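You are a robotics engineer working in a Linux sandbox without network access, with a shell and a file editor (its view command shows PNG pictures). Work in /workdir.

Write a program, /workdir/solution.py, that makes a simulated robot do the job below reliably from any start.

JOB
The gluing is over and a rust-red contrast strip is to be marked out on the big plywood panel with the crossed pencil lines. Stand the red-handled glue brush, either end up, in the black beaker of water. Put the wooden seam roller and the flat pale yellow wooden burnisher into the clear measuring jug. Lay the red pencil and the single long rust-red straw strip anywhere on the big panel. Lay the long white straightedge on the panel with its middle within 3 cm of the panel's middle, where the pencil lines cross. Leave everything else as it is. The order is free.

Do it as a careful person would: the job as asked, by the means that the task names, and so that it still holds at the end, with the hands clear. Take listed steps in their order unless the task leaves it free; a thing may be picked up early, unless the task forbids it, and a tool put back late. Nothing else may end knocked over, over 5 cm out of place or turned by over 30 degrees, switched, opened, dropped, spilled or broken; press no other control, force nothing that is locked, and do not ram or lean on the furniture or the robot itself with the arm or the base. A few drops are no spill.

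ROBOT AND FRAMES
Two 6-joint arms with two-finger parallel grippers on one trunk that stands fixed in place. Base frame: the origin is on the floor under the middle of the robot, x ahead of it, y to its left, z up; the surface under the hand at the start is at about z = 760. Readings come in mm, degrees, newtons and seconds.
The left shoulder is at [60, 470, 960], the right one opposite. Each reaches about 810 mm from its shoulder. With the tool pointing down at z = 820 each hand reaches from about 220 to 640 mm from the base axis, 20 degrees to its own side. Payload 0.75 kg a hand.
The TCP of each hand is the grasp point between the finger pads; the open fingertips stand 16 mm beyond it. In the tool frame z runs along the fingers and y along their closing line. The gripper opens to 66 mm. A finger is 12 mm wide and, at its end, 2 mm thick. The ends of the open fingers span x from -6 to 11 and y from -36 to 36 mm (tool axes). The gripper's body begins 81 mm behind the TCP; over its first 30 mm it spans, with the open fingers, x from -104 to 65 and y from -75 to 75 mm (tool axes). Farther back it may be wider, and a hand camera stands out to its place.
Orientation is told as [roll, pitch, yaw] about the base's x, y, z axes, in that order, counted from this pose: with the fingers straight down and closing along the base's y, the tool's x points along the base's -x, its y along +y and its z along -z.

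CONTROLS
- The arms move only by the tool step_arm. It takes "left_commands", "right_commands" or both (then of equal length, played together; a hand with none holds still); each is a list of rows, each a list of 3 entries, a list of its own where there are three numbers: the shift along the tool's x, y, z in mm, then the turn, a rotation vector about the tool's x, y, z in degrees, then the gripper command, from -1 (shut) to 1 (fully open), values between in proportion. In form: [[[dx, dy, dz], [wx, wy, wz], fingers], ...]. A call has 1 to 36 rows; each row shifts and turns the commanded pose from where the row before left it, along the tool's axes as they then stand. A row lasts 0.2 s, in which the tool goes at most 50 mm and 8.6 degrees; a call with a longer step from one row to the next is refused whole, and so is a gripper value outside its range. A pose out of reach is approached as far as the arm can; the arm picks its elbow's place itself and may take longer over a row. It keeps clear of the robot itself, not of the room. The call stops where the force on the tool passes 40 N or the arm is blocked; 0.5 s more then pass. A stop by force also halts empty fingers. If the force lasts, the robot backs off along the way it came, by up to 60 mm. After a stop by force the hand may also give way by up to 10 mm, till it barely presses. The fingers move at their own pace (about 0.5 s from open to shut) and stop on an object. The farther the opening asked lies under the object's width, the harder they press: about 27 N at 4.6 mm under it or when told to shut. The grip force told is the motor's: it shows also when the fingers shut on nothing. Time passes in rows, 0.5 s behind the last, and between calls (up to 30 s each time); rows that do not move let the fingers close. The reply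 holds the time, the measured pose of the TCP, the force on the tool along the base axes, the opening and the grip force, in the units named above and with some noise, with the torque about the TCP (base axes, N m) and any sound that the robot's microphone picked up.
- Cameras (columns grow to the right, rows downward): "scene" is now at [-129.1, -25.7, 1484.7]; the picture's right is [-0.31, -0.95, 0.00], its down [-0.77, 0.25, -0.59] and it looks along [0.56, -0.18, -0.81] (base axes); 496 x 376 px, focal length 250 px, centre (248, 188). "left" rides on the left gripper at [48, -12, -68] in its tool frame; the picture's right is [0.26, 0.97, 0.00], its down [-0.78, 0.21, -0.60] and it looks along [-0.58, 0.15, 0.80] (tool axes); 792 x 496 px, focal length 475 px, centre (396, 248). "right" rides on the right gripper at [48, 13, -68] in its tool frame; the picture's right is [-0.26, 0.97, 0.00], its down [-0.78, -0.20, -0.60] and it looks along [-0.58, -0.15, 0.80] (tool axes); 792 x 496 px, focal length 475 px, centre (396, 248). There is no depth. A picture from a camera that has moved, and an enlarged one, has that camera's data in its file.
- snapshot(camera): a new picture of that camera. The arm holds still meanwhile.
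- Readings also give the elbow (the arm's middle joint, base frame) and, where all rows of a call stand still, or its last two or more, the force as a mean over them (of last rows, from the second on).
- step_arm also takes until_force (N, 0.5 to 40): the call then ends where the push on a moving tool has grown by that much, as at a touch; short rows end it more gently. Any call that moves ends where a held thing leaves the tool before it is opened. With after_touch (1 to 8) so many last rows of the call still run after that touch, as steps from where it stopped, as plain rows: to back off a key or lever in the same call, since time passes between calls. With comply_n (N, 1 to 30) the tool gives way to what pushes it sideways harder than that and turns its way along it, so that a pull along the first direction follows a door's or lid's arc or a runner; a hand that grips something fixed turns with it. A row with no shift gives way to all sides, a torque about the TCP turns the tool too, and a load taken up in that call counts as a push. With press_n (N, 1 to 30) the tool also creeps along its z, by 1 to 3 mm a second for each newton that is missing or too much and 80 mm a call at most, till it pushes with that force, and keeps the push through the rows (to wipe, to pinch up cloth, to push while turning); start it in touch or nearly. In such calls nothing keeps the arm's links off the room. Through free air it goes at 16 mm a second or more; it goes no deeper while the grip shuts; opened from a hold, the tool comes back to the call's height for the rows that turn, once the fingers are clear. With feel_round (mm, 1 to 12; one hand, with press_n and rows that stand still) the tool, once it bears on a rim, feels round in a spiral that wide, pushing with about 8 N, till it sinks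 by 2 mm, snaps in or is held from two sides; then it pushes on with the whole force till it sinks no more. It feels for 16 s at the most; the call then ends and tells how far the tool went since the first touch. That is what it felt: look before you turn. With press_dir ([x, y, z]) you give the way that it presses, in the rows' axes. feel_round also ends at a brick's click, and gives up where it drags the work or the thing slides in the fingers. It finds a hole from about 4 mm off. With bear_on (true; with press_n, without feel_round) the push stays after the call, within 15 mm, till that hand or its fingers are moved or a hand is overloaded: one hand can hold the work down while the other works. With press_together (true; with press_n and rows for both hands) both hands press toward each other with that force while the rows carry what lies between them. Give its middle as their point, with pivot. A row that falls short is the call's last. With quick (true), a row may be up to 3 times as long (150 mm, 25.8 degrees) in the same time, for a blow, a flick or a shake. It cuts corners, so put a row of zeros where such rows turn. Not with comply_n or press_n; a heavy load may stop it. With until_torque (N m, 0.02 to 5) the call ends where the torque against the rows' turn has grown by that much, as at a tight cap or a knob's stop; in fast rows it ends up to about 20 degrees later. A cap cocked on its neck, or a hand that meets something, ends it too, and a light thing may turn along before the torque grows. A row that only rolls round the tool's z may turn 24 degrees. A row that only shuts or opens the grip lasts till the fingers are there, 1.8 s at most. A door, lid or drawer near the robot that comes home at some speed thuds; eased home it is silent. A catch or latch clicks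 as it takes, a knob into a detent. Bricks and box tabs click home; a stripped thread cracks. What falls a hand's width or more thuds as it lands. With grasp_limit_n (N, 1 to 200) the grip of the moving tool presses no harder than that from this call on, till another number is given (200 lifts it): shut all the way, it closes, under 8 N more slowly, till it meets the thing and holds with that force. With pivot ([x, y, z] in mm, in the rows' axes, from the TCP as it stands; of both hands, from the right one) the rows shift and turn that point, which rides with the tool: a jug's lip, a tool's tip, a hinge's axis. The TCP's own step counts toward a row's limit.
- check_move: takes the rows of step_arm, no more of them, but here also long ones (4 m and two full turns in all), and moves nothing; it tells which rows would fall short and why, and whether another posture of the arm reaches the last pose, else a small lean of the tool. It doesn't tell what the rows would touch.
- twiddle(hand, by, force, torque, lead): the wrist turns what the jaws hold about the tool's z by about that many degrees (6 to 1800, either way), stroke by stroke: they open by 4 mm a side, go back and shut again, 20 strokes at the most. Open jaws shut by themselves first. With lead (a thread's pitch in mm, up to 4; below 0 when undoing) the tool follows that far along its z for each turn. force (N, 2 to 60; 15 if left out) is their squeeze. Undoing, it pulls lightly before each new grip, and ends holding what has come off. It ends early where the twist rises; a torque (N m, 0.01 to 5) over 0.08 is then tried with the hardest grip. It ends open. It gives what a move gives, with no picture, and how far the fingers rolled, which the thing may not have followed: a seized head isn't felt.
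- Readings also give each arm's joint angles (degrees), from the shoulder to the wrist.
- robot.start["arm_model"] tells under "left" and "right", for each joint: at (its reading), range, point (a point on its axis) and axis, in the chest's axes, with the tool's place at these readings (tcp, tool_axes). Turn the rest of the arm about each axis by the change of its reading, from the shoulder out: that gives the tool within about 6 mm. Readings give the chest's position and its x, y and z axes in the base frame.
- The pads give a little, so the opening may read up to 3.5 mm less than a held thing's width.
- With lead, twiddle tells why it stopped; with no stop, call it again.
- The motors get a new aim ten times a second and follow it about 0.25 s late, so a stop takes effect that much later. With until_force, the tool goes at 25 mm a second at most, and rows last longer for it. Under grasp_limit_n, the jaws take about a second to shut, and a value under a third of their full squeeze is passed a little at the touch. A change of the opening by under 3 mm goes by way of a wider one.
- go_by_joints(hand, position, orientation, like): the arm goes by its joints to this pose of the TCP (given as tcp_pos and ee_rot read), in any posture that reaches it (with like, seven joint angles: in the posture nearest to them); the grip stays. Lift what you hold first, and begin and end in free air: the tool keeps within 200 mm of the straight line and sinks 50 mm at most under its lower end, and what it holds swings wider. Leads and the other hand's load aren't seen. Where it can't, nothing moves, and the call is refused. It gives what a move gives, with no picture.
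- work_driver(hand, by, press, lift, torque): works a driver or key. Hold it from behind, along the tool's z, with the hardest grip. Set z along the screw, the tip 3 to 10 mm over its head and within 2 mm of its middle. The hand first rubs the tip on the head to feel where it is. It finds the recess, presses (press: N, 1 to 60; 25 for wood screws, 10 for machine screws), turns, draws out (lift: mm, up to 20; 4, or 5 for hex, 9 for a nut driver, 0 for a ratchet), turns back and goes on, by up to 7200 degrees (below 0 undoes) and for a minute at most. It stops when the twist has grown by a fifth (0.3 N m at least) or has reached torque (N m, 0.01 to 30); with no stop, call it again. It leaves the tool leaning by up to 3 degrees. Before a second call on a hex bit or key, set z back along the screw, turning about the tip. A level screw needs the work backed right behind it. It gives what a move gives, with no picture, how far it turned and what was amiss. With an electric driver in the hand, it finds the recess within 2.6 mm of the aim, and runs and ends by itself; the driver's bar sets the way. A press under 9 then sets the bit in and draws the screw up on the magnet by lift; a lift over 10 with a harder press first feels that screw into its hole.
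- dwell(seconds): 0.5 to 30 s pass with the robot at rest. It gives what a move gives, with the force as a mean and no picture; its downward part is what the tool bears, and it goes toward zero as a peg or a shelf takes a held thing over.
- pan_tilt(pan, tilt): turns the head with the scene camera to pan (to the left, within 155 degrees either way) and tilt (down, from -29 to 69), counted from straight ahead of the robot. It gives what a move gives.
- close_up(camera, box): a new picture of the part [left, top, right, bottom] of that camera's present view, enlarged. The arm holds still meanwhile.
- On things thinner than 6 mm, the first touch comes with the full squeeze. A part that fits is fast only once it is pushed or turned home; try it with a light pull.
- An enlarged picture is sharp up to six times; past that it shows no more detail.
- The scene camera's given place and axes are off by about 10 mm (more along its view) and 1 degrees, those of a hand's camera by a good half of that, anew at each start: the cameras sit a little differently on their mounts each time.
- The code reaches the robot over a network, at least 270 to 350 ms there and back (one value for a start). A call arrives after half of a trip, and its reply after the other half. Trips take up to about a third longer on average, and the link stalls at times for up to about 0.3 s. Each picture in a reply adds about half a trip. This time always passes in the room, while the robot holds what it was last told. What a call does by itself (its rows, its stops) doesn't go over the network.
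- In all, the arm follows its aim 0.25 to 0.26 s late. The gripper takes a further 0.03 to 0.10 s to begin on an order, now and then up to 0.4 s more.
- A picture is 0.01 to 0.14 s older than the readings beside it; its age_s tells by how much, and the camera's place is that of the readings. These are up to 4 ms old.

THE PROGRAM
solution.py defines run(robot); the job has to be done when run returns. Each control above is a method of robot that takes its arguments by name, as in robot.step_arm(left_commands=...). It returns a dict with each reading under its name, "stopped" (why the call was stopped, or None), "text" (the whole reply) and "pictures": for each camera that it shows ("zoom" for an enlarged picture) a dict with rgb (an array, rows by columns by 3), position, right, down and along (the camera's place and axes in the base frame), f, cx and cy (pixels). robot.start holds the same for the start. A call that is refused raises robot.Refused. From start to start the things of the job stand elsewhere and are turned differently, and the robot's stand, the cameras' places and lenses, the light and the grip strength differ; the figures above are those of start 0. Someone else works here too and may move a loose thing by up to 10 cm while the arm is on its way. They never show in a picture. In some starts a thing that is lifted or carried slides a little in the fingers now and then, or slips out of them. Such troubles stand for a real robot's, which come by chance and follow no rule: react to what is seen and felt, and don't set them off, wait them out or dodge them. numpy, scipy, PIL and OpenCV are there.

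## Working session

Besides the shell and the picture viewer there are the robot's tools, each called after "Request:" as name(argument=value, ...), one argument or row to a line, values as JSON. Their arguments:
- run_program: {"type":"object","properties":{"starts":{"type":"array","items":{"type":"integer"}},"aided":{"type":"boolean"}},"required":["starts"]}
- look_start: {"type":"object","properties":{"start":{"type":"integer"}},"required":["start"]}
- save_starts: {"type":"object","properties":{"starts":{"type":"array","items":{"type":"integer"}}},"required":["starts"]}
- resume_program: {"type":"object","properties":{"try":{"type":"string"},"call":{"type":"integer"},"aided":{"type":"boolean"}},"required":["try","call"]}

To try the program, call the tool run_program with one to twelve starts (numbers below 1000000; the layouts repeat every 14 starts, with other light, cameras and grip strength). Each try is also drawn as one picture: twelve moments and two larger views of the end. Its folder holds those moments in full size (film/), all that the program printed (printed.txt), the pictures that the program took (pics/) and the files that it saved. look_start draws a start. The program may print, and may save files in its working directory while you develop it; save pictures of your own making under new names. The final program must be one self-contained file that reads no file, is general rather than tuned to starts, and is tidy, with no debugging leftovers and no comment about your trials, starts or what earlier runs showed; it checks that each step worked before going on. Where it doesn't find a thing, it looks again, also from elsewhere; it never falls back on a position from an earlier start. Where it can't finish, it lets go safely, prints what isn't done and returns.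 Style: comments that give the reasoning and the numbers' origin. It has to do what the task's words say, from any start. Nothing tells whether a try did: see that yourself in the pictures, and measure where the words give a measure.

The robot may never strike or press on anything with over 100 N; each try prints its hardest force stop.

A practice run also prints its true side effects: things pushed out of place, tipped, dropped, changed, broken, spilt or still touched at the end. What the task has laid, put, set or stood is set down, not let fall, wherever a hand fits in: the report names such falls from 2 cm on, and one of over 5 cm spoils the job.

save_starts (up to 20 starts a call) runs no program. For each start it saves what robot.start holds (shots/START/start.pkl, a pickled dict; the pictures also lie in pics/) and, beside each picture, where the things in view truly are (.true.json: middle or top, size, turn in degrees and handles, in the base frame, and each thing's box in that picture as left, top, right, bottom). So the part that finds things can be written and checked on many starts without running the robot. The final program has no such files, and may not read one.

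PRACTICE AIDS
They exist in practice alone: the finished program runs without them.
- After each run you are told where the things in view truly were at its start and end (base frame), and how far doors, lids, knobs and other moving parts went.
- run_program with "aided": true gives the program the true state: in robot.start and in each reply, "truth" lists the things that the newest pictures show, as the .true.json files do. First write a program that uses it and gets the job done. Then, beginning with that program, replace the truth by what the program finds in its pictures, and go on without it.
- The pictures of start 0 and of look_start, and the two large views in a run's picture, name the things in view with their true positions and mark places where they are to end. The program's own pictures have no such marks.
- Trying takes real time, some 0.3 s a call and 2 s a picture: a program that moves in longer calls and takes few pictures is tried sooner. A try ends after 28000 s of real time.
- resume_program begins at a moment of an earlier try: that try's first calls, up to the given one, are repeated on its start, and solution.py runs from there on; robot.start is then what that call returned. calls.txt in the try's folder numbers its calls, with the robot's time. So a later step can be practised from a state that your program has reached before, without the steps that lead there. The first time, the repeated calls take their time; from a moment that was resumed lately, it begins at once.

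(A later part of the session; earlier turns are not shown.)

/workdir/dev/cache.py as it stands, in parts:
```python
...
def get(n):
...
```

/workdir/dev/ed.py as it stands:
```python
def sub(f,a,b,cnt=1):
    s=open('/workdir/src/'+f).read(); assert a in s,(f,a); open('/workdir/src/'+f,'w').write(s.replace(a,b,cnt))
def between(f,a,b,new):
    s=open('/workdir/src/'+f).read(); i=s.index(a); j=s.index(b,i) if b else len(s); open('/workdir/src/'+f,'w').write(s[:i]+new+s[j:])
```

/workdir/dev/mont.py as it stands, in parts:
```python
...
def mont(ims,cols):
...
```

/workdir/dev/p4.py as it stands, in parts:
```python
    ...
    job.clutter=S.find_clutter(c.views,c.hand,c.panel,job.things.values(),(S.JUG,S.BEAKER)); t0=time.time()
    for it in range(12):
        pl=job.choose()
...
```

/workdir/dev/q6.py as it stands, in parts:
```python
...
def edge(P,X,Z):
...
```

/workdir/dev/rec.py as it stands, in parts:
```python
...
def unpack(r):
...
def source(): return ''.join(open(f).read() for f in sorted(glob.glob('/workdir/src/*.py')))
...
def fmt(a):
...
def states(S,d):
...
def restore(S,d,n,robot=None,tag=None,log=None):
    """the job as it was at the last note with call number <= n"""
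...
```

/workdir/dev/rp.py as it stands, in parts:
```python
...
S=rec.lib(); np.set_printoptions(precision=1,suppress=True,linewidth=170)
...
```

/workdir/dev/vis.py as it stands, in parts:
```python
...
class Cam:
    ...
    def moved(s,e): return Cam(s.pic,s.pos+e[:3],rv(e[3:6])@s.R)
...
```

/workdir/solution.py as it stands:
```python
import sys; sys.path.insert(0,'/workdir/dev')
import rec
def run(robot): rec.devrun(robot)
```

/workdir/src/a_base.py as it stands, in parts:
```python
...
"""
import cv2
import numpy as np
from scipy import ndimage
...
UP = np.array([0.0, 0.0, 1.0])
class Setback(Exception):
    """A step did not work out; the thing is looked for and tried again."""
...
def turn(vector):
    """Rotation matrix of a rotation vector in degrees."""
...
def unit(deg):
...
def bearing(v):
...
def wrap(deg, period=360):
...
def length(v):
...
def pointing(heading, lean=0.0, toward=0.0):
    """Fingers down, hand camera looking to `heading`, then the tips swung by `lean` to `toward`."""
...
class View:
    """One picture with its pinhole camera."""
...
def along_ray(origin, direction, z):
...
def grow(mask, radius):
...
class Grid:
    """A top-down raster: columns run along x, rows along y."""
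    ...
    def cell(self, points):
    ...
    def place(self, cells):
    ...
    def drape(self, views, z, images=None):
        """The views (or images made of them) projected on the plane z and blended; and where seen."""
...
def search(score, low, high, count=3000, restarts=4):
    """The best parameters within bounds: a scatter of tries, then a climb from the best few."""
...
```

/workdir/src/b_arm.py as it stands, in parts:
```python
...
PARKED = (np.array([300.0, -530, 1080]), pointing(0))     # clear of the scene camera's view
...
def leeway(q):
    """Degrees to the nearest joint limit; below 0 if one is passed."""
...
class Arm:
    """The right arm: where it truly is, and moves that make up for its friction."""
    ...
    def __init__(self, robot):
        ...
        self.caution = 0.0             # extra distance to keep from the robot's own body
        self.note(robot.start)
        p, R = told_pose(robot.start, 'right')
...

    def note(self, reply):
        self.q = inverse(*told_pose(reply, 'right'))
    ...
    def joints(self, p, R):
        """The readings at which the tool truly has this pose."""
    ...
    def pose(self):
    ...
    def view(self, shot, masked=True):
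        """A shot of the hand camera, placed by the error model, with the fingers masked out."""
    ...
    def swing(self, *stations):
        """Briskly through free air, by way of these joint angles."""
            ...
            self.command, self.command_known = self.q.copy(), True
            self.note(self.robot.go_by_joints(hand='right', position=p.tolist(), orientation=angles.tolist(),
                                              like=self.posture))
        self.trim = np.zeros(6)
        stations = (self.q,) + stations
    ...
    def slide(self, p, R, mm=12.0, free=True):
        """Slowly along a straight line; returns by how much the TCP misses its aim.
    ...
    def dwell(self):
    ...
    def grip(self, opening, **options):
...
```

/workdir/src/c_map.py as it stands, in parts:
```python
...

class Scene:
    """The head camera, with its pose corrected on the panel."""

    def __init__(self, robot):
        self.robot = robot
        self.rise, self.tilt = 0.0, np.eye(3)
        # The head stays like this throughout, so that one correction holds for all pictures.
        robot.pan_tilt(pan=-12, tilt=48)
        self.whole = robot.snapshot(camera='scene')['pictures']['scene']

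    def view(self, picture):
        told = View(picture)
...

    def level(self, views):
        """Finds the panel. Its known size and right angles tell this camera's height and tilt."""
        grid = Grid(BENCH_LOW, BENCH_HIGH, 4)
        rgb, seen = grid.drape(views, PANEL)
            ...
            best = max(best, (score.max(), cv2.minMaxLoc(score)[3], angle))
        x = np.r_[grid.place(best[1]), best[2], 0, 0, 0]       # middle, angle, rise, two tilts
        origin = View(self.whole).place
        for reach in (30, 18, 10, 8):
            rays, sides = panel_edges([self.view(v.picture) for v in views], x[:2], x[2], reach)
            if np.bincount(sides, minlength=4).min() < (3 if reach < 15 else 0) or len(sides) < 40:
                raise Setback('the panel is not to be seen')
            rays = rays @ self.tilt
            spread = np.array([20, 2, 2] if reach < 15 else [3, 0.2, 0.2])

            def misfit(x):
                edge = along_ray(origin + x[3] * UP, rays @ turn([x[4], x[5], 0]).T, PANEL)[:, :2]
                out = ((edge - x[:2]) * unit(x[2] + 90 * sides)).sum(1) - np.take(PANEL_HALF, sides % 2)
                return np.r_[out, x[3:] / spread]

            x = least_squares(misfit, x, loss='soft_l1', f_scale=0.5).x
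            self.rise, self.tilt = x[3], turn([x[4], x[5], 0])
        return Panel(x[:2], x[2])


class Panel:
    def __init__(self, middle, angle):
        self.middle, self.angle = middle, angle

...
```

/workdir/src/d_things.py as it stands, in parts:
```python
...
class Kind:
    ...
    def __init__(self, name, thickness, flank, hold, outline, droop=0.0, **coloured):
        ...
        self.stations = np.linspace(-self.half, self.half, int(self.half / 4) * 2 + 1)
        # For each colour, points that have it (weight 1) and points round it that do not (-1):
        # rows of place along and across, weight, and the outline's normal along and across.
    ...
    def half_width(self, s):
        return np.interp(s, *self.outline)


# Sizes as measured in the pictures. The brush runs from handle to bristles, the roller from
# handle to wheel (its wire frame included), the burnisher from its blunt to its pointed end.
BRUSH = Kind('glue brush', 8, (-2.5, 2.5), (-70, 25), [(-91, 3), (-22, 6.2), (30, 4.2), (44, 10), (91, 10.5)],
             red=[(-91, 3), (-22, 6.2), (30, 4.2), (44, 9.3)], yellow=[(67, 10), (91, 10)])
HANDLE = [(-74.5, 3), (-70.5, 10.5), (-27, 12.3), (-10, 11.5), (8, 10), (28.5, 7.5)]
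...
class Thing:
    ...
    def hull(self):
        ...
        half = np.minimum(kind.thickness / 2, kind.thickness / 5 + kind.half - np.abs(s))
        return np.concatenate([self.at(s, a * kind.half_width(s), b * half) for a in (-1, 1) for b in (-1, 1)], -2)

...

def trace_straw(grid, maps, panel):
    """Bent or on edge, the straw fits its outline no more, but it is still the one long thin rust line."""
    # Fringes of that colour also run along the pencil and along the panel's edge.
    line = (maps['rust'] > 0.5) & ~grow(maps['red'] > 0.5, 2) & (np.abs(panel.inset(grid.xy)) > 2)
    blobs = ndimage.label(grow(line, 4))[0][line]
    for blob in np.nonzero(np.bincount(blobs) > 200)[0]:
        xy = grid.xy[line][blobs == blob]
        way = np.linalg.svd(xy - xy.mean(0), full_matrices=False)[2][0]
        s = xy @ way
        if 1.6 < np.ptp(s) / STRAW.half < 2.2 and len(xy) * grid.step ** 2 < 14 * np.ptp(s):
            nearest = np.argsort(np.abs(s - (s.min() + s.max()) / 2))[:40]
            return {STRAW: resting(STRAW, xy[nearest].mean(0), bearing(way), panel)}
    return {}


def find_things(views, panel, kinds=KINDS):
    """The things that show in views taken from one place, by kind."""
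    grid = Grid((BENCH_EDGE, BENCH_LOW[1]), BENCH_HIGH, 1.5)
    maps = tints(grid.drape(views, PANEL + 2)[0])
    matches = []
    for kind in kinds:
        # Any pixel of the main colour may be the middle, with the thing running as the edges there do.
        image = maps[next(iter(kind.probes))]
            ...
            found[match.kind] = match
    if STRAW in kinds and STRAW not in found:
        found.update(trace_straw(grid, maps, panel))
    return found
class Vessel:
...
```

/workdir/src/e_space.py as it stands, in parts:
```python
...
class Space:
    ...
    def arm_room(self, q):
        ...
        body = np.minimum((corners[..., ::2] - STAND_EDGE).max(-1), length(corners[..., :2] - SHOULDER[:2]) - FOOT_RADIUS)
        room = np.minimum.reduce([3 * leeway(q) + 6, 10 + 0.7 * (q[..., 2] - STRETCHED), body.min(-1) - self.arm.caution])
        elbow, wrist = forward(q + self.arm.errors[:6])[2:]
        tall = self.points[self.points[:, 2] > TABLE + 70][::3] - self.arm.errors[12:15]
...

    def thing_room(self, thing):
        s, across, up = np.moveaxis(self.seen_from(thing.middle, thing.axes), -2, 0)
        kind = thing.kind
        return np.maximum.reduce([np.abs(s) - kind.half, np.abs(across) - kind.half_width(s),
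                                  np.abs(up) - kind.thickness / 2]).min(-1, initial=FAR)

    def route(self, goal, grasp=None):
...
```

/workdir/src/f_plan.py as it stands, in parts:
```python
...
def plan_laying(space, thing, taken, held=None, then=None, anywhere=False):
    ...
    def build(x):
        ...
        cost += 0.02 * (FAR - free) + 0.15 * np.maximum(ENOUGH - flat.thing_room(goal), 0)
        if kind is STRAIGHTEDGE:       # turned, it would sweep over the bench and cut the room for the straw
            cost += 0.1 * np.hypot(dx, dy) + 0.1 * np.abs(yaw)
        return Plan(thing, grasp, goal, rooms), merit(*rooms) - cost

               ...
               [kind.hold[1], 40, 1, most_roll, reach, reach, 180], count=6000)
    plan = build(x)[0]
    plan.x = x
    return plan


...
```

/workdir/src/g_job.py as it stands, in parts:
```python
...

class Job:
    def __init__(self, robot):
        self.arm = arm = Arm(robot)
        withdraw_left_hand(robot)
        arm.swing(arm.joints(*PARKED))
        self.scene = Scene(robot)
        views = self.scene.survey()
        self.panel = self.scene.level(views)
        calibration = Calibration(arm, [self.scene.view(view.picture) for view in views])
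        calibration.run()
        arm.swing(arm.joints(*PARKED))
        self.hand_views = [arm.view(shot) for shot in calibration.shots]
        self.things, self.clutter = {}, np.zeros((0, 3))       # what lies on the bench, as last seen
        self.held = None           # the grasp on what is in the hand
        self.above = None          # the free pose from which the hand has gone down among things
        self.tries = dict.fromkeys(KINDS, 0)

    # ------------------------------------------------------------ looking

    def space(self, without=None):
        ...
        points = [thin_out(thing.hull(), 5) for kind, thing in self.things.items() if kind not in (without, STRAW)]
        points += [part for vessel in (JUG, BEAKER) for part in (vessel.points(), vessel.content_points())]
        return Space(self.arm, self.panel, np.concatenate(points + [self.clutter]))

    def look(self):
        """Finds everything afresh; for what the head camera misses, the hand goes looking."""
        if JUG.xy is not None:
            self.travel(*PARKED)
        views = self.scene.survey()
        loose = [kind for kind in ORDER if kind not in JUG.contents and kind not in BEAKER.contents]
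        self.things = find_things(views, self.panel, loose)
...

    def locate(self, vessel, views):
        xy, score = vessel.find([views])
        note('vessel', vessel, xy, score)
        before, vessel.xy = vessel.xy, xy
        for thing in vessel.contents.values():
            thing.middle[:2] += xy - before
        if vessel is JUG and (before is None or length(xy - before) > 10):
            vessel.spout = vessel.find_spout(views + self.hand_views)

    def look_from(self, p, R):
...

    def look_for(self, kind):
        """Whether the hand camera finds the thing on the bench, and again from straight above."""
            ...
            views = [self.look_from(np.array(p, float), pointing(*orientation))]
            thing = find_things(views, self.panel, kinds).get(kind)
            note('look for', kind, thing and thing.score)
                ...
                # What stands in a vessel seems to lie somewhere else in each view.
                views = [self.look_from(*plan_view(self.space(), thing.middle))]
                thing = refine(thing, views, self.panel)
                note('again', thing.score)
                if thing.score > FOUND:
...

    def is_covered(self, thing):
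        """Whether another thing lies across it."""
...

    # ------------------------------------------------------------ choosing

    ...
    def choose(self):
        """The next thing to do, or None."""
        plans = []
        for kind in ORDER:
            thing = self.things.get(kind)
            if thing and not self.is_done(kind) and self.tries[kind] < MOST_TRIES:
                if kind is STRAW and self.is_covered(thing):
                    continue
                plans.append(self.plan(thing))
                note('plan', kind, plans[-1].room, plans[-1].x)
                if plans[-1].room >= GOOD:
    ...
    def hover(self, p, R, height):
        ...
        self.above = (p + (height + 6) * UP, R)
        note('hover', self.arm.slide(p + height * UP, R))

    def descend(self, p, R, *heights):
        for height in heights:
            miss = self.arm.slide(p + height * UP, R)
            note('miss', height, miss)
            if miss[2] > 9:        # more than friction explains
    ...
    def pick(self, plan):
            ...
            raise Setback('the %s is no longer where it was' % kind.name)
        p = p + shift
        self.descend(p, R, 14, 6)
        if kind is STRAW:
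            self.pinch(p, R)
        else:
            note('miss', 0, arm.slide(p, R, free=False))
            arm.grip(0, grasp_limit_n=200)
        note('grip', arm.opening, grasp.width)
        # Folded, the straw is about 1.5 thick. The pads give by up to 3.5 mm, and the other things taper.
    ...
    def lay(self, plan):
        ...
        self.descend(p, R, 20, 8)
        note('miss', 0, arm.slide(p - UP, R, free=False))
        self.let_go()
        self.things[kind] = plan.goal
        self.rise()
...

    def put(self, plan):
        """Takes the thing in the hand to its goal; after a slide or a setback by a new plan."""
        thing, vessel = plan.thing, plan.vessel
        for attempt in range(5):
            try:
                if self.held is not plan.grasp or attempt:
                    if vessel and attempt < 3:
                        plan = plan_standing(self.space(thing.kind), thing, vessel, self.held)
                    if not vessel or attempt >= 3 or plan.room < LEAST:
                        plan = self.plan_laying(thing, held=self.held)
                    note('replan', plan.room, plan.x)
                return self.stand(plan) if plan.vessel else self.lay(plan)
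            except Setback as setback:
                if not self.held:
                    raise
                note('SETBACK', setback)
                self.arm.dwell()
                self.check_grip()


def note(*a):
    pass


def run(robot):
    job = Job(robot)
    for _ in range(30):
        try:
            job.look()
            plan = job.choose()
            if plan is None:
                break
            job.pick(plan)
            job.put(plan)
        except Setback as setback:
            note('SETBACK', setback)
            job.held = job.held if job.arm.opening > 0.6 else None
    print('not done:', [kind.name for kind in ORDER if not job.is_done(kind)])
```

```bash
cd /workdir/dev && cat > e1.py <<'E'
from ed import *
# elbow term
sub('e_space.py',"""        room = np.minimum.reduce([3 * leeway(q) + 6, 10 + 0.7 * (q[..., 2] - STRETCHED), body.min(-1) - self.arm.caution])
""","""        # A stretched arm is stopped by its own friction now and then, so that is the last choice.
        bent = np.interp(q[..., 2], [LOWEST[2], STRETCHED - 9, STRETCHED, STRETCHED + 43], [3, 4.5, 10, FAR])
        room = np.minimum.reduce([3 * leeway(q) + 6, bent, body.min(-1) - self.arm.caution])
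""")
# the straw's kinks
sub('d_things.py',"""        # For each colour, points that have it""","""        self.spine = 0 * self.stations     # how far aside its middle line runs at each station
        # For each colour, points that have it""")
sub('d_things.py',"""        return np.interp(s, *self.outline)
""","""        return np.interp(s, *self.outline)

    def bend_to(self, spine):
        for probes in self.probes.values():
            probes[:, 1] += np.interp(probes[:, 0], self.stations, spine - self.spine)
        self.spine = spine
""")
sub('d_things.py',"""        return np.concatenate([self.at(s, a * kind.half_width(s), b * half) for a in (-1, 1) for b in (-1, 1)], -2)""",
"""        return np.concatenate([self.at(s, kind.spine + a * kind.half_width(s), b * half)
                               for a in (-1, 1) for b in (-1, 1)], -2)""")
between('d_things.py','def trace_straw','def find_things','''def trace_straw(grid, maps, panel):
    """Kinked or on edge, the straw fits its outline no more, but it is still the one long thin rust line."""
    def direction(points):
        return bearing(np.linalg.svd(points - points.mean(0), full_matrices=False)[2][0])

    # Fringes of that colour also run along the pencil and along the panel's edge.
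    line = (maps['rust'] > 0.5) & ~grow(maps['red'] > 0.5, 2) & (np.abs(panel.inset(grid.xy)) > 2)
    blobs = ndimage.label(grow(line, 4))[0][line]
    for blob in np.nonzero(np.bincount(blobs) > 200)[0]:
        xy = grid.xy[line][blobs == blob]
        s = xy @ unit(direction(xy))
        off = np.abs(s - (s.min() + s.max()) / 2)
        if 1.6 < np.ptp(s) / STRAW.half < 2.2 and len(xy) * grid.step ** 2 < 14 * np.ptp(s):
            # Its pose is that of the middle piece, where it is gripped; the rest is kept as its shape.
            straw = resting(STRAW, xy[np.argsort(off)[:40]].mean(0), direction(xy[off < 25]), panel)
            along, across = ((xy - straw.middle[:2]) @ straw.axes[:2, :2]).T
            STRAW.bend_to(np.array([np.median(across[np.argsort(np.abs(along - s))[:25]]) for s in STRAW.stations]))
            return {STRAW: straw}
    return {}


''')
sub('d_things.py',"""    if STRAW in kinds and STRAW not in found:
""","""    if STRAW in kinds and (STRAW not in found or found[STRAW].score < 0.75):
""")
# laying costs
sub('f_plan.py',"""        if kind is STRAIGHTEDGE:       # turned, it would sweep over the bench and cut the room for the straw
            cost += 0.1 * np.hypot(dx, dy) + 0.1 * np.abs(yaw)
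""","""        if kind is STRAIGHTEDGE:       # turned, it sweeps over the bench; across the panel, it leaves the straw no room
            cost += 0.1 * np.hypot(dx, dy) + 0.1 * np.abs(yaw) + 0.08 * np.abs(wrap(goal.yaw - panel.angle, 180))
        if kind is STRAW:              # a kink from the pinch can throw its ends aside by some 40 mm
            cost += 0.12 * np.maximum(FAR - inset, 0) + 0.02 * (FAR - free)
""")
E
python e1.py && cat > t1.py <<'E'
from rp import *
ims=[]
for d,ns in (('016_start54',(296,334)),('015_start49',None),('016_start51',None),('016_start53',None),('016_start52',None),('015_start46',None)):
  d='/workdir/runs/'+d; L=rec.load(d)
  if not os.path.exists(d+'/state.pkl'): print('no state',d); continue
  if ns is None: ns=[[s[0] for s in rec.states(S,d) if s[1]=='things'][-1]]
  for n in ns:
    S.STRAW.bend_to(0*S.STRAW.spine)
    job=rec.restore(S,d,n,tag='things',log=L)
    views=[job.scene.view(rec.unpack(L[i][2])['pictures']['zoom']) for i in range(n-5,n+1)]
    g=S.Grid((280,-420),(800,0),1.0); rgb=g.drape(views,S.PANEL)[0].astype(np.uint8)[...,::-1].copy()
    T=S.find_things(views,job.panel); print(d[-11:],n,[(rec.fmt(k),round(t.score,2)) for k,t in T.items()])
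    t=T.get(S.STRAW)
    if t:
      print(t.middle,t.yaw,job.panel.inset(t.hull()).min())
      for P in t.hull()[::3]: cv2.circle(rgb,tuple(np.rint(g.cell(P)).astype(int)),1,(0,160,0),-1)
    ims.append(rgb[::-1])
cv2.imwrite('/workdir/view/a.png',mont(ims,4))
E
python t1.py
```

```text
016_start54 296 [('straight', np.float64(0.86)), ('pencil', np.float64(0.78)), ('roller', np.float64(0.56)), ('straw', 1.0)]
[ 481.1 -225.3  769.2] 172.7425449396839 -0.9543731320200806
016_start54 334 [('straight', np.float64(0.86)), ('pencil', np.float64(0.77)), ('roller', np.float64(0.56)), ('straw', 1.0)]
[ 448.3 -230.8  769.2] 177.8366802857231 -18.584421986143553
015_start49 504 [('pencil', np.float64(0.84)), ('straight', np.float64(0.75)), ('straw', 1.0)]
[ 608.6 -190.5  769.2] 16.465013156513262 -5.826008326997936
016_start51 224 [('straight', np.float64(0.76)), ('straw', np.float64(0.73)), ('pencil', np.float64(0.71)), ('burnishe', np.float64(0.57))]
[ 507.5 -258.1  769.2] -1.230875403117113 -29.398823723909402
016_start53 301 [('straight', np.float64(0.87)), ('pencil', np.float64(0.8)), ('straw', 1.0), ('roller', np.float64(0.58))]
[ 541.2 -270.1  769.2] -1.5758356715689237 20.065369935498637
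016_start52 279 [('straight', np.float64(0.87)), ('pencil', np.float64(0.82)), ('straw', 1.0)]
[ 551.2 -263.9  769.2] 178.4492249610873 11.441482844370142
015_start46 259 [('burnishe', np.float64(0.92)), ('pencil', np.float64(0.86)), ('straight', np.float64(0.83)), ('straw', 1.0), ('brush', np.float64(0.64))]
[ 536.2 -226.3  769.2] 10.297712260216075 14.516745087491529
```

View /workdir/view/a.png

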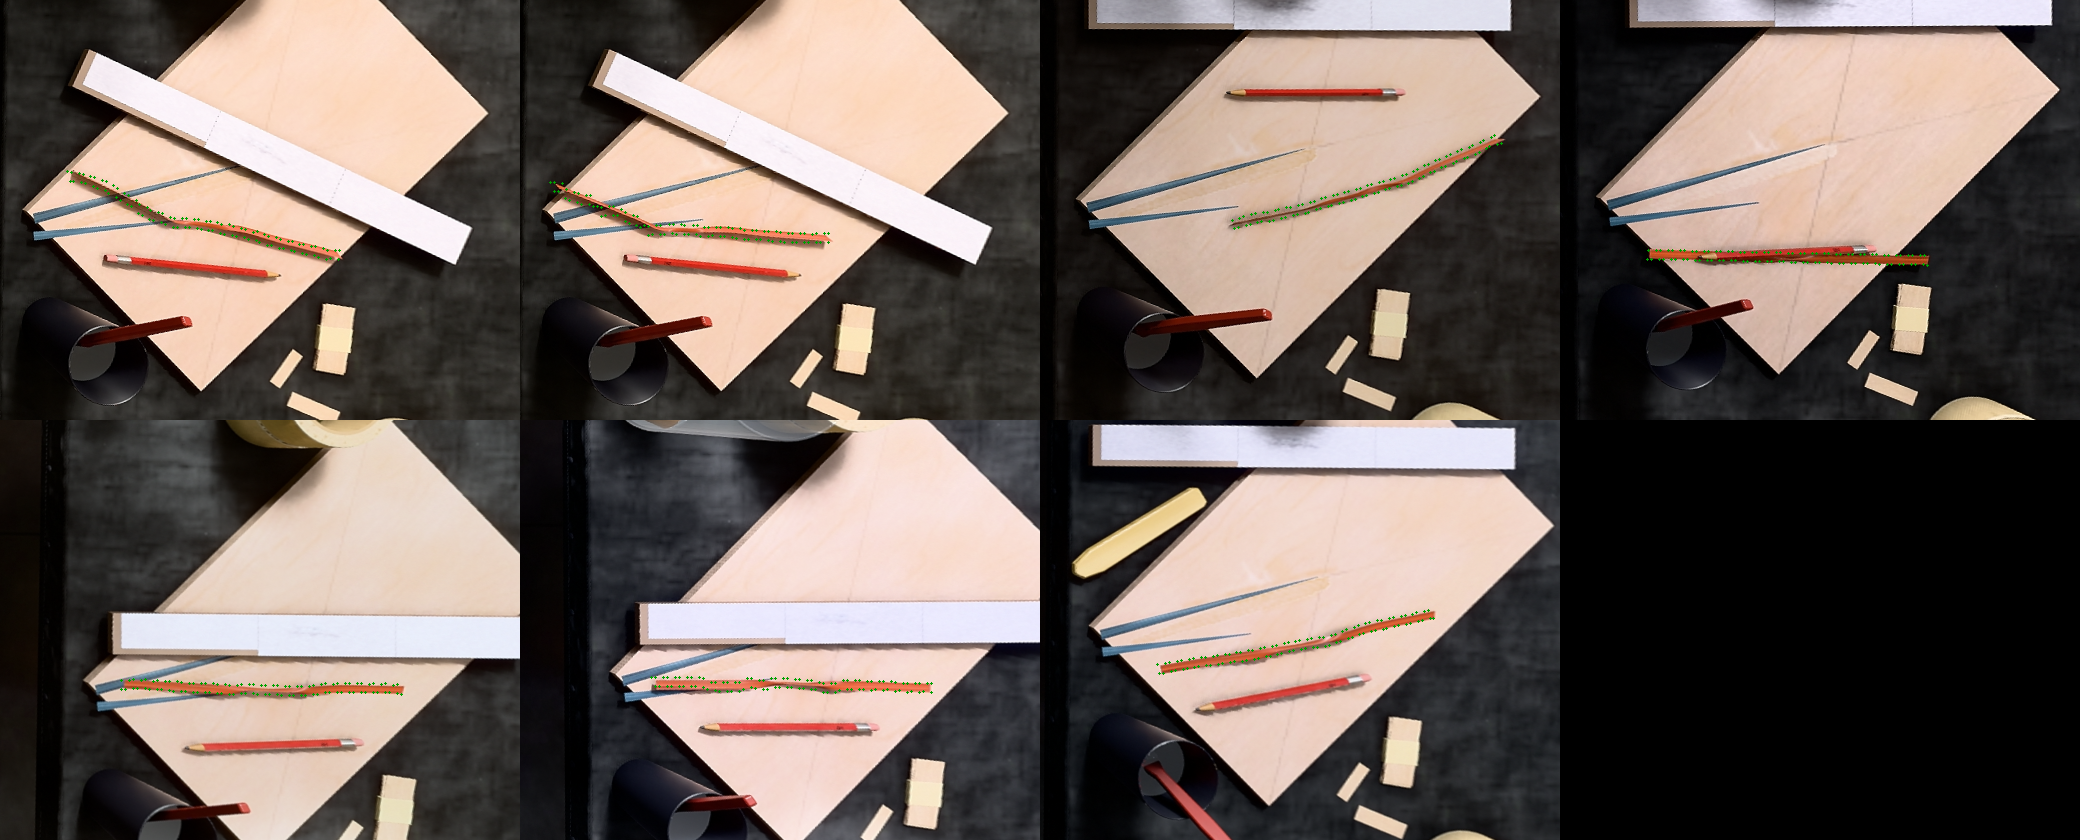

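```bash
cd /workdir/dev && cat > e2.py <<'E'
from ed import *
# ---- scene: levelling once, finding the panel any time
between('c_map.py','class Scene:','    def view(self, picture)','''class Scene:
    """The head camera, with its pose corrected on the panel."""

    def __init__(self, robot, pan, tilt):
        self.robot = robot
        self.rise, self.tilt = 0.0, np.eye(3)
        # The head stays like this throughout, so that one correction holds for all pictures.
        robot.pan_tilt(pan=pan, tilt=tilt)
        self.whole = robot.snapshot(camera='scene')['pictures']['scene']

''')
sub('c_map.py','''    def level(self, views):
        """Finds the panel. Its known size and right angles tell this camera's height and tilt."""
''','''    def find_panel(self, views, levelling=False):
        """The panel, or None. When `levelling`, its size and right angles tell this camera's height and tilt."""
''')
between('c_map.py','        x = np.r_[grid.place(best[1])','class Panel','''        x = np.r_[grid.place(best[1]), best[2], 0, 0, 0]       # middle, angle, rise, two tilts
        for reach in (30, 18, 10, 8):
            rays, sides = panel_edges([self.view(v.picture) for v in views], x[:2], x[2], reach)
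            if np.bincount(sides, minlength=4).min() < (3 if reach < 15 else 0) or len(sides) < 40:
                return None
            if levelling:
                origin, rays, spread = View(self.whole).place, rays @ self.tilt, [20, 2, 2] if reach < 15 else [3, 0.2, 0.2]
            else:
                origin, spread = views[0].place, 0.001

            def misfit(x):
                edge = along_ray(origin + x[3] * UP, rays @ turn([x[4], x[5], 0]).T, PANEL)[:, :2]
                out = ((edge - x[:2]) * unit(x[2] + 90 * sides)).sum(1) - np.take(PANEL_HALF, sides % 2)
                return np.r_[out, x[3:] / spread]

            x = least_squares(misfit, x, loss='soft_l1', f_scale=0.5).x
            if levelling:
                self.rise, self.tilt = x[3], turn([x[4], x[5], 0])
        return Panel(x[:2], x[2])


''')
E
python e2.py && cat > t1.py <<'E'
from cache import *
import time
np.set_printoptions(precision=1,suppress=True,linewidth=170)
for n in (14,29,16,17,18,33,20,35,22,23,38,25,40,27):
    c=get(n); t0=time.time(); P=c.scene.find_panel(c.views); out=[n%14,P.middle-c.panel.middle,round(P.angle-c.panel.angle,2),'%.1fs'%(time.time()-t0)]
    for V in (S.JUG,S.BEAKER):
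        xy,sc=V.find([c.views]); r=[V.find([[v]]) for v in c.hand]; best=max(r,key=lambda a:a[1]); a,s=V.find([[v] for v in c.hand])
        out+=['|%.2f'%sc,'best %.2f %.0f'%(best[1],S.length(best[0]-xy)),'all %.2f %.0f'%(s,S.length(a-xy))]
    print(*out,flush=True)
E
python t1.py
```

```text
0 [-0. -0.] -0.0 0.5s |0.58 best 0.55 1 all 0.15 1 |0.37 best 0.55 1 all 0.09 0
1 [-0. -0.] -0.0 0.6s |0.54 best 0.55 1 all 0.16 1 |0.35 best 0.40 1 all 0.14 1
2 [-0.  0.] 0.0 0.7s |0.58 best 0.64 0 all 0.16 1 |0.34 best 0.46 1 all 0.13 0
3 [-0.  0.] 0.0 0.6s |0.57 best 0.59 1 all 0.15 1 |0.38 best 0.43 2 all 0.13 1
4 [-0.  0.] 0.0 0.5s |0.56 best 0.54 0 all 0.14 1 |0.42 best 0.58 0 all 0.11 0
5 [ 0. -0.] -0.0 0.7s |0.59 best 0.58 1 all 0.14 0 |0.40 best 0.58 1 all 0.13 0
6 [-0. -0.] 0.0 0.6s |0.57 best 0.59 1 all 0.16 1 |0.40 best 0.35 3 all 0.08 2
7 [-0. -0.] 0.0 0.7s |0.57 best 0.57 1 all 0.15 1 |0.39 best 0.55 1 all 0.10 1
8 [0. 0.] 0.0 0.6s |0.46 best 0.53 1 all 0.13 1 |0.40 best 0.52 1 all 0.10 0
9 [-0.  0.] 0.0 0.6s |0.57 best 0.54 1 all 0.12 1 |0.39 best 0.53 1 all 0.09 0
10 [0. 0.] -0.0 0.6s |0.46 best 0.58 1 all 0.17 1 |0.37 best 0.44 1 all 0.13 1
11 [ 0. -0.] 0.0 0.6s |0.56 best 0.58 0 all 0.15 0 |0.36 best 0.45 1 all 0.12 0
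12 [-0.  0.] -0.0 0.5s |0.41 best 0.50 1 all 0.13 1 |0.33 best 0.55 0 all 0.10 0
13 [0. 0.] 0.0 0.9s |0.47 best 0.52 1 all 0.13 0 |0.39 best 0.52 1 all 0.10 1
```

```bash
cd /workdir/dev && cat > e3.py <<'E'
from ed import *
G='g_job.py'
between(G,'class Job:','        self.things, self.clutter = {}','''class Job:
    def __init__(self, robot):
        self.arm = arm = Arm(robot)
        withdraw_left_hand(robot)
        arm.swing(arm.joints(*PARKED))
        for pan, tilt in ((-12, 48), (-20, 52), (-4, 44)):     # the first centres the right arm's reach
            self.scene = Scene(robot, pan, tilt)
            views = self.scene.survey()
            self.panel = self.scene.find_panel(views, levelling=True)
            if self.panel:
                break
        else:
            raise Setback('the panel is not to be seen')
        calibration = Calibration(arm, [self.scene.view(view.picture) for view in views])
        calibration.run()
        arm.swing(arm.joints(*PARKED))
        self.hand_views = [arm.view(shot) for shot in calibration.shots]
''')
sub(G,'''        points += [part for vessel in (JUG, BEAKER) for part in (vessel.points(), vessel.content_points())]
''','''        points += [part for vessel in (JUG, BEAKER) if vessel.xy is not None
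                   for part in (vessel.points(), vessel.content_points())]
''')
between(G,'        if JUG.xy is not None:\n            self.travel','        loose = [kind','''        if length(self.arm.pose[0] - PARKED[0]) > 30:
            self.travel(*PARKED)
        views = self.scene.survey()
        self.panel = self.scene.find_panel(views) or self.panel
''')
between(G,'    def locate(self','        before, vessel.xy','''    def locate(self, vessel, views):
        xy, score = vessel.find([views])
        if score < VESSEL_SEEN:
            self.hand_views = list(self.look_round())
            xy, score = max((vessel.find([[view]]) for view in self.hand_views), key=lambda found: found[1])
        note('vessel', vessel, xy, score)
        if score < VESSEL_SEEN:
            raise Setback('the %s is not to be seen' % vessel.name)
''')
between(G,'    def look_for(self','            thing = find_things(views, self.panel, kinds)','''    def look_round(self):
        for p, *orientation in Calibration.POSES:
            yield self.look_from(np.array(p, float), pointing(*orientation))

    def look_for(self, kind):
        """Whether the hand camera finds the thing on the bench, and again from straight above."""
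        kinds = {kind}.union(*(pair for pair in LOOK_ALIKES if kind in pair))
        for view in self.look_round():
''')
sub(G,"thing = find_things(views, self.panel, kinds).get(kind)","thing = find_things([view], self.panel, kinds).get(kind)")
sub(G,'''                views = [self.look_from(*plan_view(self.space(), thing.middle))]
                thing = refine(thing, views, self.panel)
''','''                thing = refine(thing, [self.look_from(*plan_view(self.space(), thing.middle))], self.panel)
''')
between(G,'    def is_covered(self','    # ------------------------------------------------------------ choosing','''    def on_straw(self, kind):
        """Whether the thing lies on a straw that has yet to be moved."""
        if kind is STRAW or not {kind, STRAW} <= set(self.things) or self.is_done(STRAW):
            return False
        return Space(self.arm, self.panel, self.things[STRAW].hull()).thing_room(self.things[kind], flat=True) < 1

''')
between(G,'        plans = []\n        for kind in ORDER:','                plans.append','''        plans = []
        covering = [kind for kind in ORDER if self.on_straw(kind) and self.tries[kind] < MOST_TRIES]
        for kind in ORDER:
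            thing = self.things.get(kind)
            if thing and (kind in covering or not self.is_done(kind)) and self.tries[kind] < MOST_TRIES:
                if kind is STRAW and covering:
                    continue
''')
sub(G,'''        p = p + shift
''','''        p = p + shift
        if kind is PENCIL and self.on_straw(kind):
            # The tips meet the bench about 1.5 mm sooner than reckoned, and would take the straw too.
            p = p + 1.5 * UP
''')
sub(G,"note('hover', self.arm.slide(p + height * UP, R))","miss = self.arm.slide(p + height * UP, R)\n        note('hover', miss)")
sub(G,"            note('miss', 0, arm.slide(p, R, free=False))\n            arm.grip(0","            arm.slide(p, R, free=False)\n            note('miss', 0, arm.pose[0] - p)\n            arm.grip(0")
sub(G,"        note('miss', 0, arm.slide(p - UP, R, free=False))\n","        arm.slide(p - UP, R, free=False)\n        note('miss', 0, arm.pose[0] - p)\n")
sub(G,"        note('miss', 0, arm.slide(p, R, free=False))\n","        arm.slide(p, R, free=False)\n        note('miss', 0, arm.pose[0] - p)\n")
sub(G,"        miss = self.arm.slide(p + height * UP, R)\n        note('hover', miss)","        self.arm.slide(p + height * UP, R)\n        note('hover', self.arm.pose[0] - p - height * UP)")
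between(G,'    def put(self',None,'''    def put(self, plan):
        """Takes the thing in the hand to its goal; after a slide or a setback by a new plan."""
        thing, vessel = plan.thing, plan.vessel
        for attempt in range(6):
            try:
                if attempt == 5:       # back where it came from
                    plan = Plan(thing, self.held, thing, [LEAST])
                elif attempt or self.held is not plan.grasp:
                    if vessel and attempt < 3:
                        plan = plan_standing(self.space(thing.kind), thing, vessel, self.held)
                    if not vessel or attempt >= 3 or plan.room < LEAST:
                        plan = self.plan_laying(thing, held=self.held)
                    note('replan', plan.room, plan.x)
                if plan.room >= LEAST:
                    return self.stand(plan) if plan.vessel else self.lay(plan)
            except Setback as setback:
                if not self.held:
                    raise
                note('SETBACK', setback)
                self.arm.dwell()
                self.check_grip()
        raise Setback('there is nowhere to put the %s' % thing.kind.name)

    def set_down(self):
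        """The last resort: lowers what is held as far as there is room under it, and lets go."""
        p, R = self.arm.pose
        space = self.space(self.held.kind)
        places = p - np.arange(0, 500, 2)[:, None] * UP
        load = self.held.load(places, R)
        hull = load.hull()
        room = np.minimum.reduce([space.hand_room(places, R, 0, self.arm.opening), space.thing_room(load),
                                  (hull[..., 2] - self.panel.floor(hull)).min(-1)])
        self.above = self.above or (p, R)
        try:
            self.arm.slide(places[np.argmax(room < 1)], R, free=False)
        finally:
            self.let_go()

    def step(self):
        """Looks, and moves one thing. Tells whether there was one to move."""
        if self.held:
            self.set_down()
        self.look()
        plan = self.choose()
        if plan:
            try:
                self.pick(plan)
            except Setback:
                if not self.held:      # once it is in the hand, it has to be put somewhere
                    raise
            self.put(plan)
        return plan is not None

    def finish(self):
        if self.held:
            self.set_down()
        self.travel(*PARKED)


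def note(*a):
    pass


def run(robot):
    job = None
    try:
        job = Job(robot)
        for _ in range(30):            # a job without setbacks takes eight or nine steps
            try:
                if not job.step():
                    break
            except Setback as setback:
                print('Looking again:', setback)
                note('SETBACK', setback)
        job.finish()
    except Setback as setback:
        print('Giving up:', setback)
    left = [kind.name for kind in ORDER if not (job and job.is_done(kind))]
    print('Not done: ' + ', '.join(left) if left else 'All six things are in their places.')
''')
sub('e_space.py','''    def thing_room(self, thing):
        s, across, up = np.moveaxis(self.seen_from(thing.middle, thing.axes), -2, 0)
        kind = thing.kind
        return np.maximum.reduce([np.abs(s) - kind.half, np.abs(across) - kind.half_width(s),
                                  np.abs(up) - kind.thickness / 2]).min(-1, initial=FAR)
''','''    def thing_room(self, thing, flat=False):
        """For a thing; with `flat`, as seen from above."""
        s, across, up = np.moveaxis(self.seen_from(thing.middle, thing.axes), -2, 0)
        kind = thing.kind
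        room = np.maximum(np.abs(s) - kind.half, np.abs(across - kind.spine_at(s)) - kind.half_width(s))
        return (room if flat else np.maximum(room, np.abs(up) - kind.thickness / 2)).min(-1, initial=FAR)
''')
sub('d_things.py','''    def bend_to(self, spine):
''','''    def spine_at(self, s):
        return np.interp(s, self.stations, self.spine) if self.spine.any() else 0.0

    def bend_to(self, spine):
''')
sub('b_arm.py','''            self.note(self.robot.go_by_joints(hand='right', position=p.tolist(), orientation=angles.tolist(),
                                              like=self.posture))
''','''            with suppress(self.robot.Refused):
                self.note(self.robot.go_by_joints(hand='right', position=p.tolist(), orientation=angles.tolist(),
                                                  like=self.posture))
''')
sub('a_base.py','import cv2\n','from contextlib import suppress\n\nimport cv2\n')
E
python e3.py && sed -i 's/self\.note(/self.read(/; s/def note(self, reply)/def read(self, reply)/' ../src/b_arm.py && grep -n "note" ../src/b_arm.py
cat > build.py <<'E'
"""writes the self-contained program: the sources without the development notes"""
import re,sys,rec
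s=rec.source().replace('def note(*a):\n    pass\n\n\n','')
s=re.sub(r'(?m)^ *note\(.*\)\n','',s)
s=s.replace('    plan = build(x)[0]\n    plan.x = x\n    return plan\n','    return build(x)[0]\n')
s=s.replace('except Setback as setback:\n                if not self.held','except Setback:\n                if not self.held')
assert not re.search(r'\bnote\(|\.x\b',s), re.findall(r'.*(?:\bnote\(|\.x\b).*',s)
compile(s,'solution.py','exec'); open(sys.argv[1] if len(sys.argv)>1 else '/workdir/solution.py','w').write(s)
E
python build.py /tmp/final.py && wc /tmp/final.py
sed -i "s/^    for it in range(12):/    S.STRAW.bend_to(0*S.STRAW.spine)\n    for it in range(12):/" p4.py
(OMP_NUM_THREADS=1 python p4.py 23 25 35 14 29 16 17 > /tmp/p4a.txt 2>&1 &) ; (OMP_NUM_THREADS=1 python p4.py 20 38 40 18 33 22 27 > /tmp/p4b.txt 2>&1 &) ; sleep 420; cat /tmp/p4a.txt /tmp/p4b.txt
```

```text
192:                note('stop', stop, self.q)
9 0.66 6 rolle 9.0(58,62) rolle> 9.7(92,75) g3 burni> 7.4(53,66) g13 brush> 10.0(89,113) g0 penci 14.0(110,82) straw 14.0(112,77) strai 4.2(44,92) LEFT [] 76s
11 0.61 6 rolle 9.1(65,99) rolle> 10.1(77,73) g10 burni> 7.7(90,69) g14 brush> 10.0(77,118) g0 strai 10.0(56,80) straw 12.4(97,65) penci 14.0(107,76) LEFT [] 40s
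7 0.71 6 rolle 9.1(62,64) rolle> 10.0(62,74) g2 burni> 10.0(93,77) g11 brush> 10.0(91,119) g0 strai 6.1(50,83) penci 14.0(120,85) straw 14.0(109,75) LEFT [] 54s
0 0.74 6 rolle 9.9(61,63) rolle> 10.0(60,72) g5 burni> 9.1(101,74) g13 brush> 10.0(67,105) g0 strai 10.0(54,91) penci 14.0(107,85) straw 13.6(109,73) LEFT [] 49s
1 0.65 6 rolle 9.0(62,86) rolle> 10.0(90,74) g2 burni 9.0(56,105) burni> 10.0(70,74) g8 brush> 10.0(75,105) g0 strai 10.0(56,79) penci 14.0(98,79) straw 14.0(97,72) LEFT [] 67s
2 0.67 6 burni 7.6(65,52) rolle 9.0(58,58) rolle> 10.0(106,75) g1 burni> 10.1(69,76) g11 brush> 10.0(88,130) g0 strai 14.0(85,62) penci 14.0(98,68) straw 11.5(95,58) LEFT [] 90s
6 0.70 6 rolle 9.1(68,64) rolle> 10.3(88,87) g0 brush> 10.0(81,110) g0 strai 9.6(56,82) penci 14.0(104,62) straw 10.6(127,57) burni> 5.5(104,76) g0 LEFT [] 134s
10 0.69 6 rolle 8.4(54,54) rolle> 10.2(82,75) g0 burni> 8.2(91,74) g9 brush> 10.0(80,105) g0 strai 10.0(57,80) penci 14.0(92,68) straw 12.5(97,66) LEFT [] 55s
12 0.74 6 rolle 9.2(57,58) rolle> 10.2(89,74) g5 burni> 8.7(92,71) g11 brush> 10.0(79,129) g0 strai 10.0(55,92) penci 13.3(131,82) straw 12.8(106,65) LEFT [] 49s
4 0.71 6 rolle 9.2(57,57) rolle> 10.1(60,74) g3 burni> 8.0(120,79) g14 brush> 10.0(77,113) g0 strai 10.0(55,95) straw 10.8(110,71) penci 14.0(98,83) LEFT [] 51s
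5 0.75 6 rolle 9.3(62,62) rolle> 10.3(83,78) g0 burni 9.0(103,75) burni> 10.0(91,88) g11 brush> 10.0(97,119) g0 strai 11.6(65,81) penci 14.0(95,91) straw 11.4(110,86) LEFT [] 74sTraceback (most recent call last):
  File "/workdir/dev/build.py", line 7, in <module>
    assert not re.search(r'\bnote\(|\.x\b',s), re.findall(r'.*(?:\bnote\(|\.x\b).*',s)
           ^^^^^^^^^^^^^^^^^^^^^^^^^^^^^^^^^^
AssertionError: ["            x = least_squares(misfit, x, loss='soft_l1', f_scale=0.5).x", "        self.arm.errors = least_squares(misfit, self.arm.errors, loss='cauchy', f_scale=scale).x"]
```

```bash
cd /workdir/dev && sed -i 's/\\bnote\\(|\\.x\\b/\\bnote\\(|plan\\.x\\b/g' build.py && python build.py && wc ../solution.py && cat /tmp/p4a.txt /tmp/p4b.txt | tail -9 | cut -c1-200 | grep -E "^(3|8|13) "; python -m pyflakes ../solution.py 2>&1 | head
```

```text
 1752 11379 88167 ../solution.py
8 0.70 6 rolle 9.1(57,67) rolle> 10.1(112,74) g3 burni> 9.9(97,74) g9 brush> 10.0(80,139) g0 strai 11.3(57,90) straw 10.1(115,56) penci 13.5(111,82) LEFT [] 48s
python3.13: No module named pyflakes
```

Request:
run_program(
  starts=[65,63],
)

```text
start 65: the program ran to its end; ended at 704 s after 295 calls; force stops 2, the hardest at 40 N; side effects: none; picture: runs/017_start65/film.png
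truly, at the start (base frame, mm): red glue brush middle [508.0, -243.0, 773.0], turned -2.0 degrees; black mixing beaker middle [350.0, -320.0, 803.0], turned 90.0 degrees; wooden seam roller middle [541.0, -144.0, 782.0], turned 90.0 degrees; measuring jug middle [355.0, 90.0, 832.0], turned -180.0 degrees; boxwood burnisher middle [381.0, -92.0, 769.0], turned -162.0 degrees; pencil middle [451.0, -481.0, 764.0], turned -1.0 degrees; pencilled plywood panel middle [549.0, -151.0, 765.0], turned 135.0 degrees; rust stock straw middle [450.0, -480.0, 760.0], its own corners [[590.0, -479.0, 762.0], [310.0, -472.0, 760.0], [310.0, -481.0, 760.0], [590.0, -488.0, 761.0]], 100% lying open; white straightedge middle [554.0, -12.0, 773.0], turned 90.0 degrees; press hand wheel middle [441.0, 585.0, 1016.0], turned to 0.0 degrees (shut 0.0, open 2088.0); mint nozzle cap middle [350.0, 300.0, 919.0], turned 90.0 degrees; press platen middle [435.0, 585.0, 858.0], slid to 0.0 (shut 0.0, open 58.0); white glue bottle middle [350.0, 300.0, 833.0], turned 90.0 degrees; trimmed straw wedge middle [404.0, -217.0, 769.0], its own corners [[478.0, -207.0, 769.0], [329.0, -222.0, 769.0], [330.0, -230.0, 769.0], [478.0, -208.0, 769.0]], 100% lying open; seam roller wheel middle [475.0, -150.0, 784.0], turned to -2.9 degrees (shut 0.0, open 360.0); white glue dish middle [570.0, 250.0, 774.0], turned 90.0 degrees
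truly, at the end (base frame, mm): red glue brush middle [359.0, -296.0, 843.0], turned -112.0 degrees; black mixing beaker middle [350.0, -320.0, 803.0], turned 90.0 degrees; wooden seam roller middle [371.0, 100.0, 833.0], turned 139.0 degrees; measuring jug middle [355.0, 90.0, 832.0], turned 180.0 degrees; boxwood burnisher middle [347.0, 84.0, 830.0], turned -89.0 degrees; pencil middle [503.0, -259.0, 773.0], turned 2.0 degrees; pencilled plywood panel middle [549.0, -150.0, 765.0], turned 135.0 degrees; rust stock straw middle [504.0, -211.0, 775.0], its own corners [[643.0, -199.0, 769.0], [366.0, -217.0, 769.0], [366.0, -226.0, 770.0], [643.0, -208.0, 769.0]], 100% lying open; white straightedge middle [548.0, -149.0, 773.0], turned 93.0 degrees; press hand wheel middle [441.0, 585.0, 1016.0], turned to 0.0 degrees (shut 0.0, open 2088.0); mint nozzle cap middle [350.0, 300.0, 919.0], turned 90.0 degrees; press platen middle [435.0, 585.0, 858.0], slid to 0.0 (shut 0.0, open 58.0); small hammer middle [454.0, -605.0, 771.0], turned 28.0 degrees; white glue bottle middle [350.0, 300.0, 833.0], turned 90.0 degrees; masking tape roll middle [700.0, -460.0, 886.0], turned 70.0 degrees; white glue dish middle [570.0, 250.0, 774.0], turned 90.0 degrees
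truly, parts that move: press hand wheel turns from 0 (shut) to 2088 (open) degrees: 0 at the start, 0 to 0 on the way, 0 at the end; press platen slides from 0 (shut) to 58 (open) mm: 0 at the start, 0 to 0 on the way, 0 at the end; seam roller wheel turns from 0 (shut) to 360 (open) degrees: -2.9 at the start, -143.4 to -2.9 on the way, -143.4 at the end
Looking again: the straightedge is no longer where it was
Looking again: the straightedge is no longer where it was
All six things are in their places.

start 63: the program ran to its end; ended at 1267 s after 564 calls; force stops 1, the hardest at 40 N; side effects: stock rust is still touched; picture: runs/017_start63/film.png
truly, at the start (base frame, mm): red glue brush middle [496.0, -388.0, 764.0], turned 162.0 degrees; black mixing beaker middle [350.0, -320.0, 803.0], turned 90.0 degrees; wooden seam roller middle [541.0, -144.0, 782.0], turned 90.0 degrees; measuring jug middle [355.0, 90.0, 832.0], turned 180.0 degrees; boxwood burnisher middle [342.0, -83.0, 769.0], turned 125.0 degrees; pencil middle [400.0, -482.0, 764.0], turned -9.0 degrees; pencilled plywood panel middle [549.0, -151.0, 765.0], turned 135.0 degrees; rust stock straw middle [450.0, -480.0, 760.0], its own corners [[590.0, -478.0, 760.0], [310.0, -474.0, 760.0], [310.0, -483.0, 760.0], [590.0, -487.0, 760.0]], 100% lying open; white straightedge middle [532.0, -11.0, 773.0], turned 90.0 degrees; press hand wheel middle [441.0, 585.0, 1016.0], turned to 0.0 degrees (shut 0.0, open 2088.0); mint nozzle cap middle [350.0, 300.0, 919.0], turned 90.0 degrees; press platen middle [435.0, 585.0, 858.0], slid to 0.0 (shut 0.0, open 58.0); white glue bottle middle [350.0, 300.0, 833.0], turned 90.0 degrees; trimmed straw wedge middle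 [404.0, -217.0, 769.0], its own corners [[478.0, -207.0, 769.0], [329.0, -222.0, 769.0], [330.0, -231.0, 769.0], [478.0, -208.0, 769.0]], 100% lying open
truly, at the end (base frame, mm): red glue brush middle [348.0, -295.0, 843.0], turned -85.0 degrees; black mixing beaker middle [350.0, -320.0, 803.0], turned 90.0 degrees; wooden seam roller middle [364.0, 100.0, 833.0], turned 170.0 degrees; measuring jug middle [355.0, 90.0, 832.0], turned 180.0 degrees; boxwood burnisher middle [379.0, 76.0, 826.0], turned 41.0 degrees; pencil middle [519.0, -100.0, 773.0], turned 13.0 degrees; pencilled plywood panel middle [549.0, -151.0, 765.0], turned 135.0 degrees; rust stock straw middle [231.0, -550.0, 807.0], its own corners [[118.0, -603.0, 860.0], [354.0, -509.0, 760.0], [356.0, -518.0, 760.0], [124.0, -609.0, 864.0]], 100% lying open; white straightedge middle [544.0, -150.0, 773.0], turned 103.0 degrees; press hand wheel middle [441.0, 585.0, 1016.0], turned to 0.0 degrees (shut 0.0, open 2088.0); mint nozzle cap middle [350.0, 300.0, 919.0], turned 90.0 degrees; small hammer middle [454.0, -605.0, 771.0], turned 28.0 degrees; press platen middle [435.0, 585.0, 858.0], slid to 0.0 (shut 0.0, open 58.0); white glue bottle middle [350.0, 300.0, 833.0], turned 90.0 degrees; trimmed straw wedge middle [404.0, -218.0, 769.0], its own corners [[478.0, -208.0, 769.0], [329.0, -223.0, 769.0], [330.0, -231.0, 769.0], [478.0, -209.0, 769.0]], 100% lying open; masking tape roll middle [700.0, -460.0, 886.0], turned 70.0 degrees
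truly, parts that move: press hand wheel turns from 0 (shut) to 2088 (open) degrees: 0 at the start, 0 to 0 on the way, 0 at the end; press platen slides from 0 (shut) to 58 (open) mm: 0 at the start, 0 to 0 on the way, 0 at the end; seam roller wheel turns from 0 (shut) to 360 (open) degrees: -2.9 at the start, -121.2 to -2.9 on the way, -121 at the end
Looking again: the rust straw is no longer where it was
Looking again: the rust straw is no longer where it was
Looking again: the rust straw is no longer where it was
Looking again: the rust straw slipped out
Looking again: stopped in row 2 (right hand): the force on the tool passed its limit at 40 N 
Looking again: the fingers did not close on the rust straw
Not done: rust straw
```

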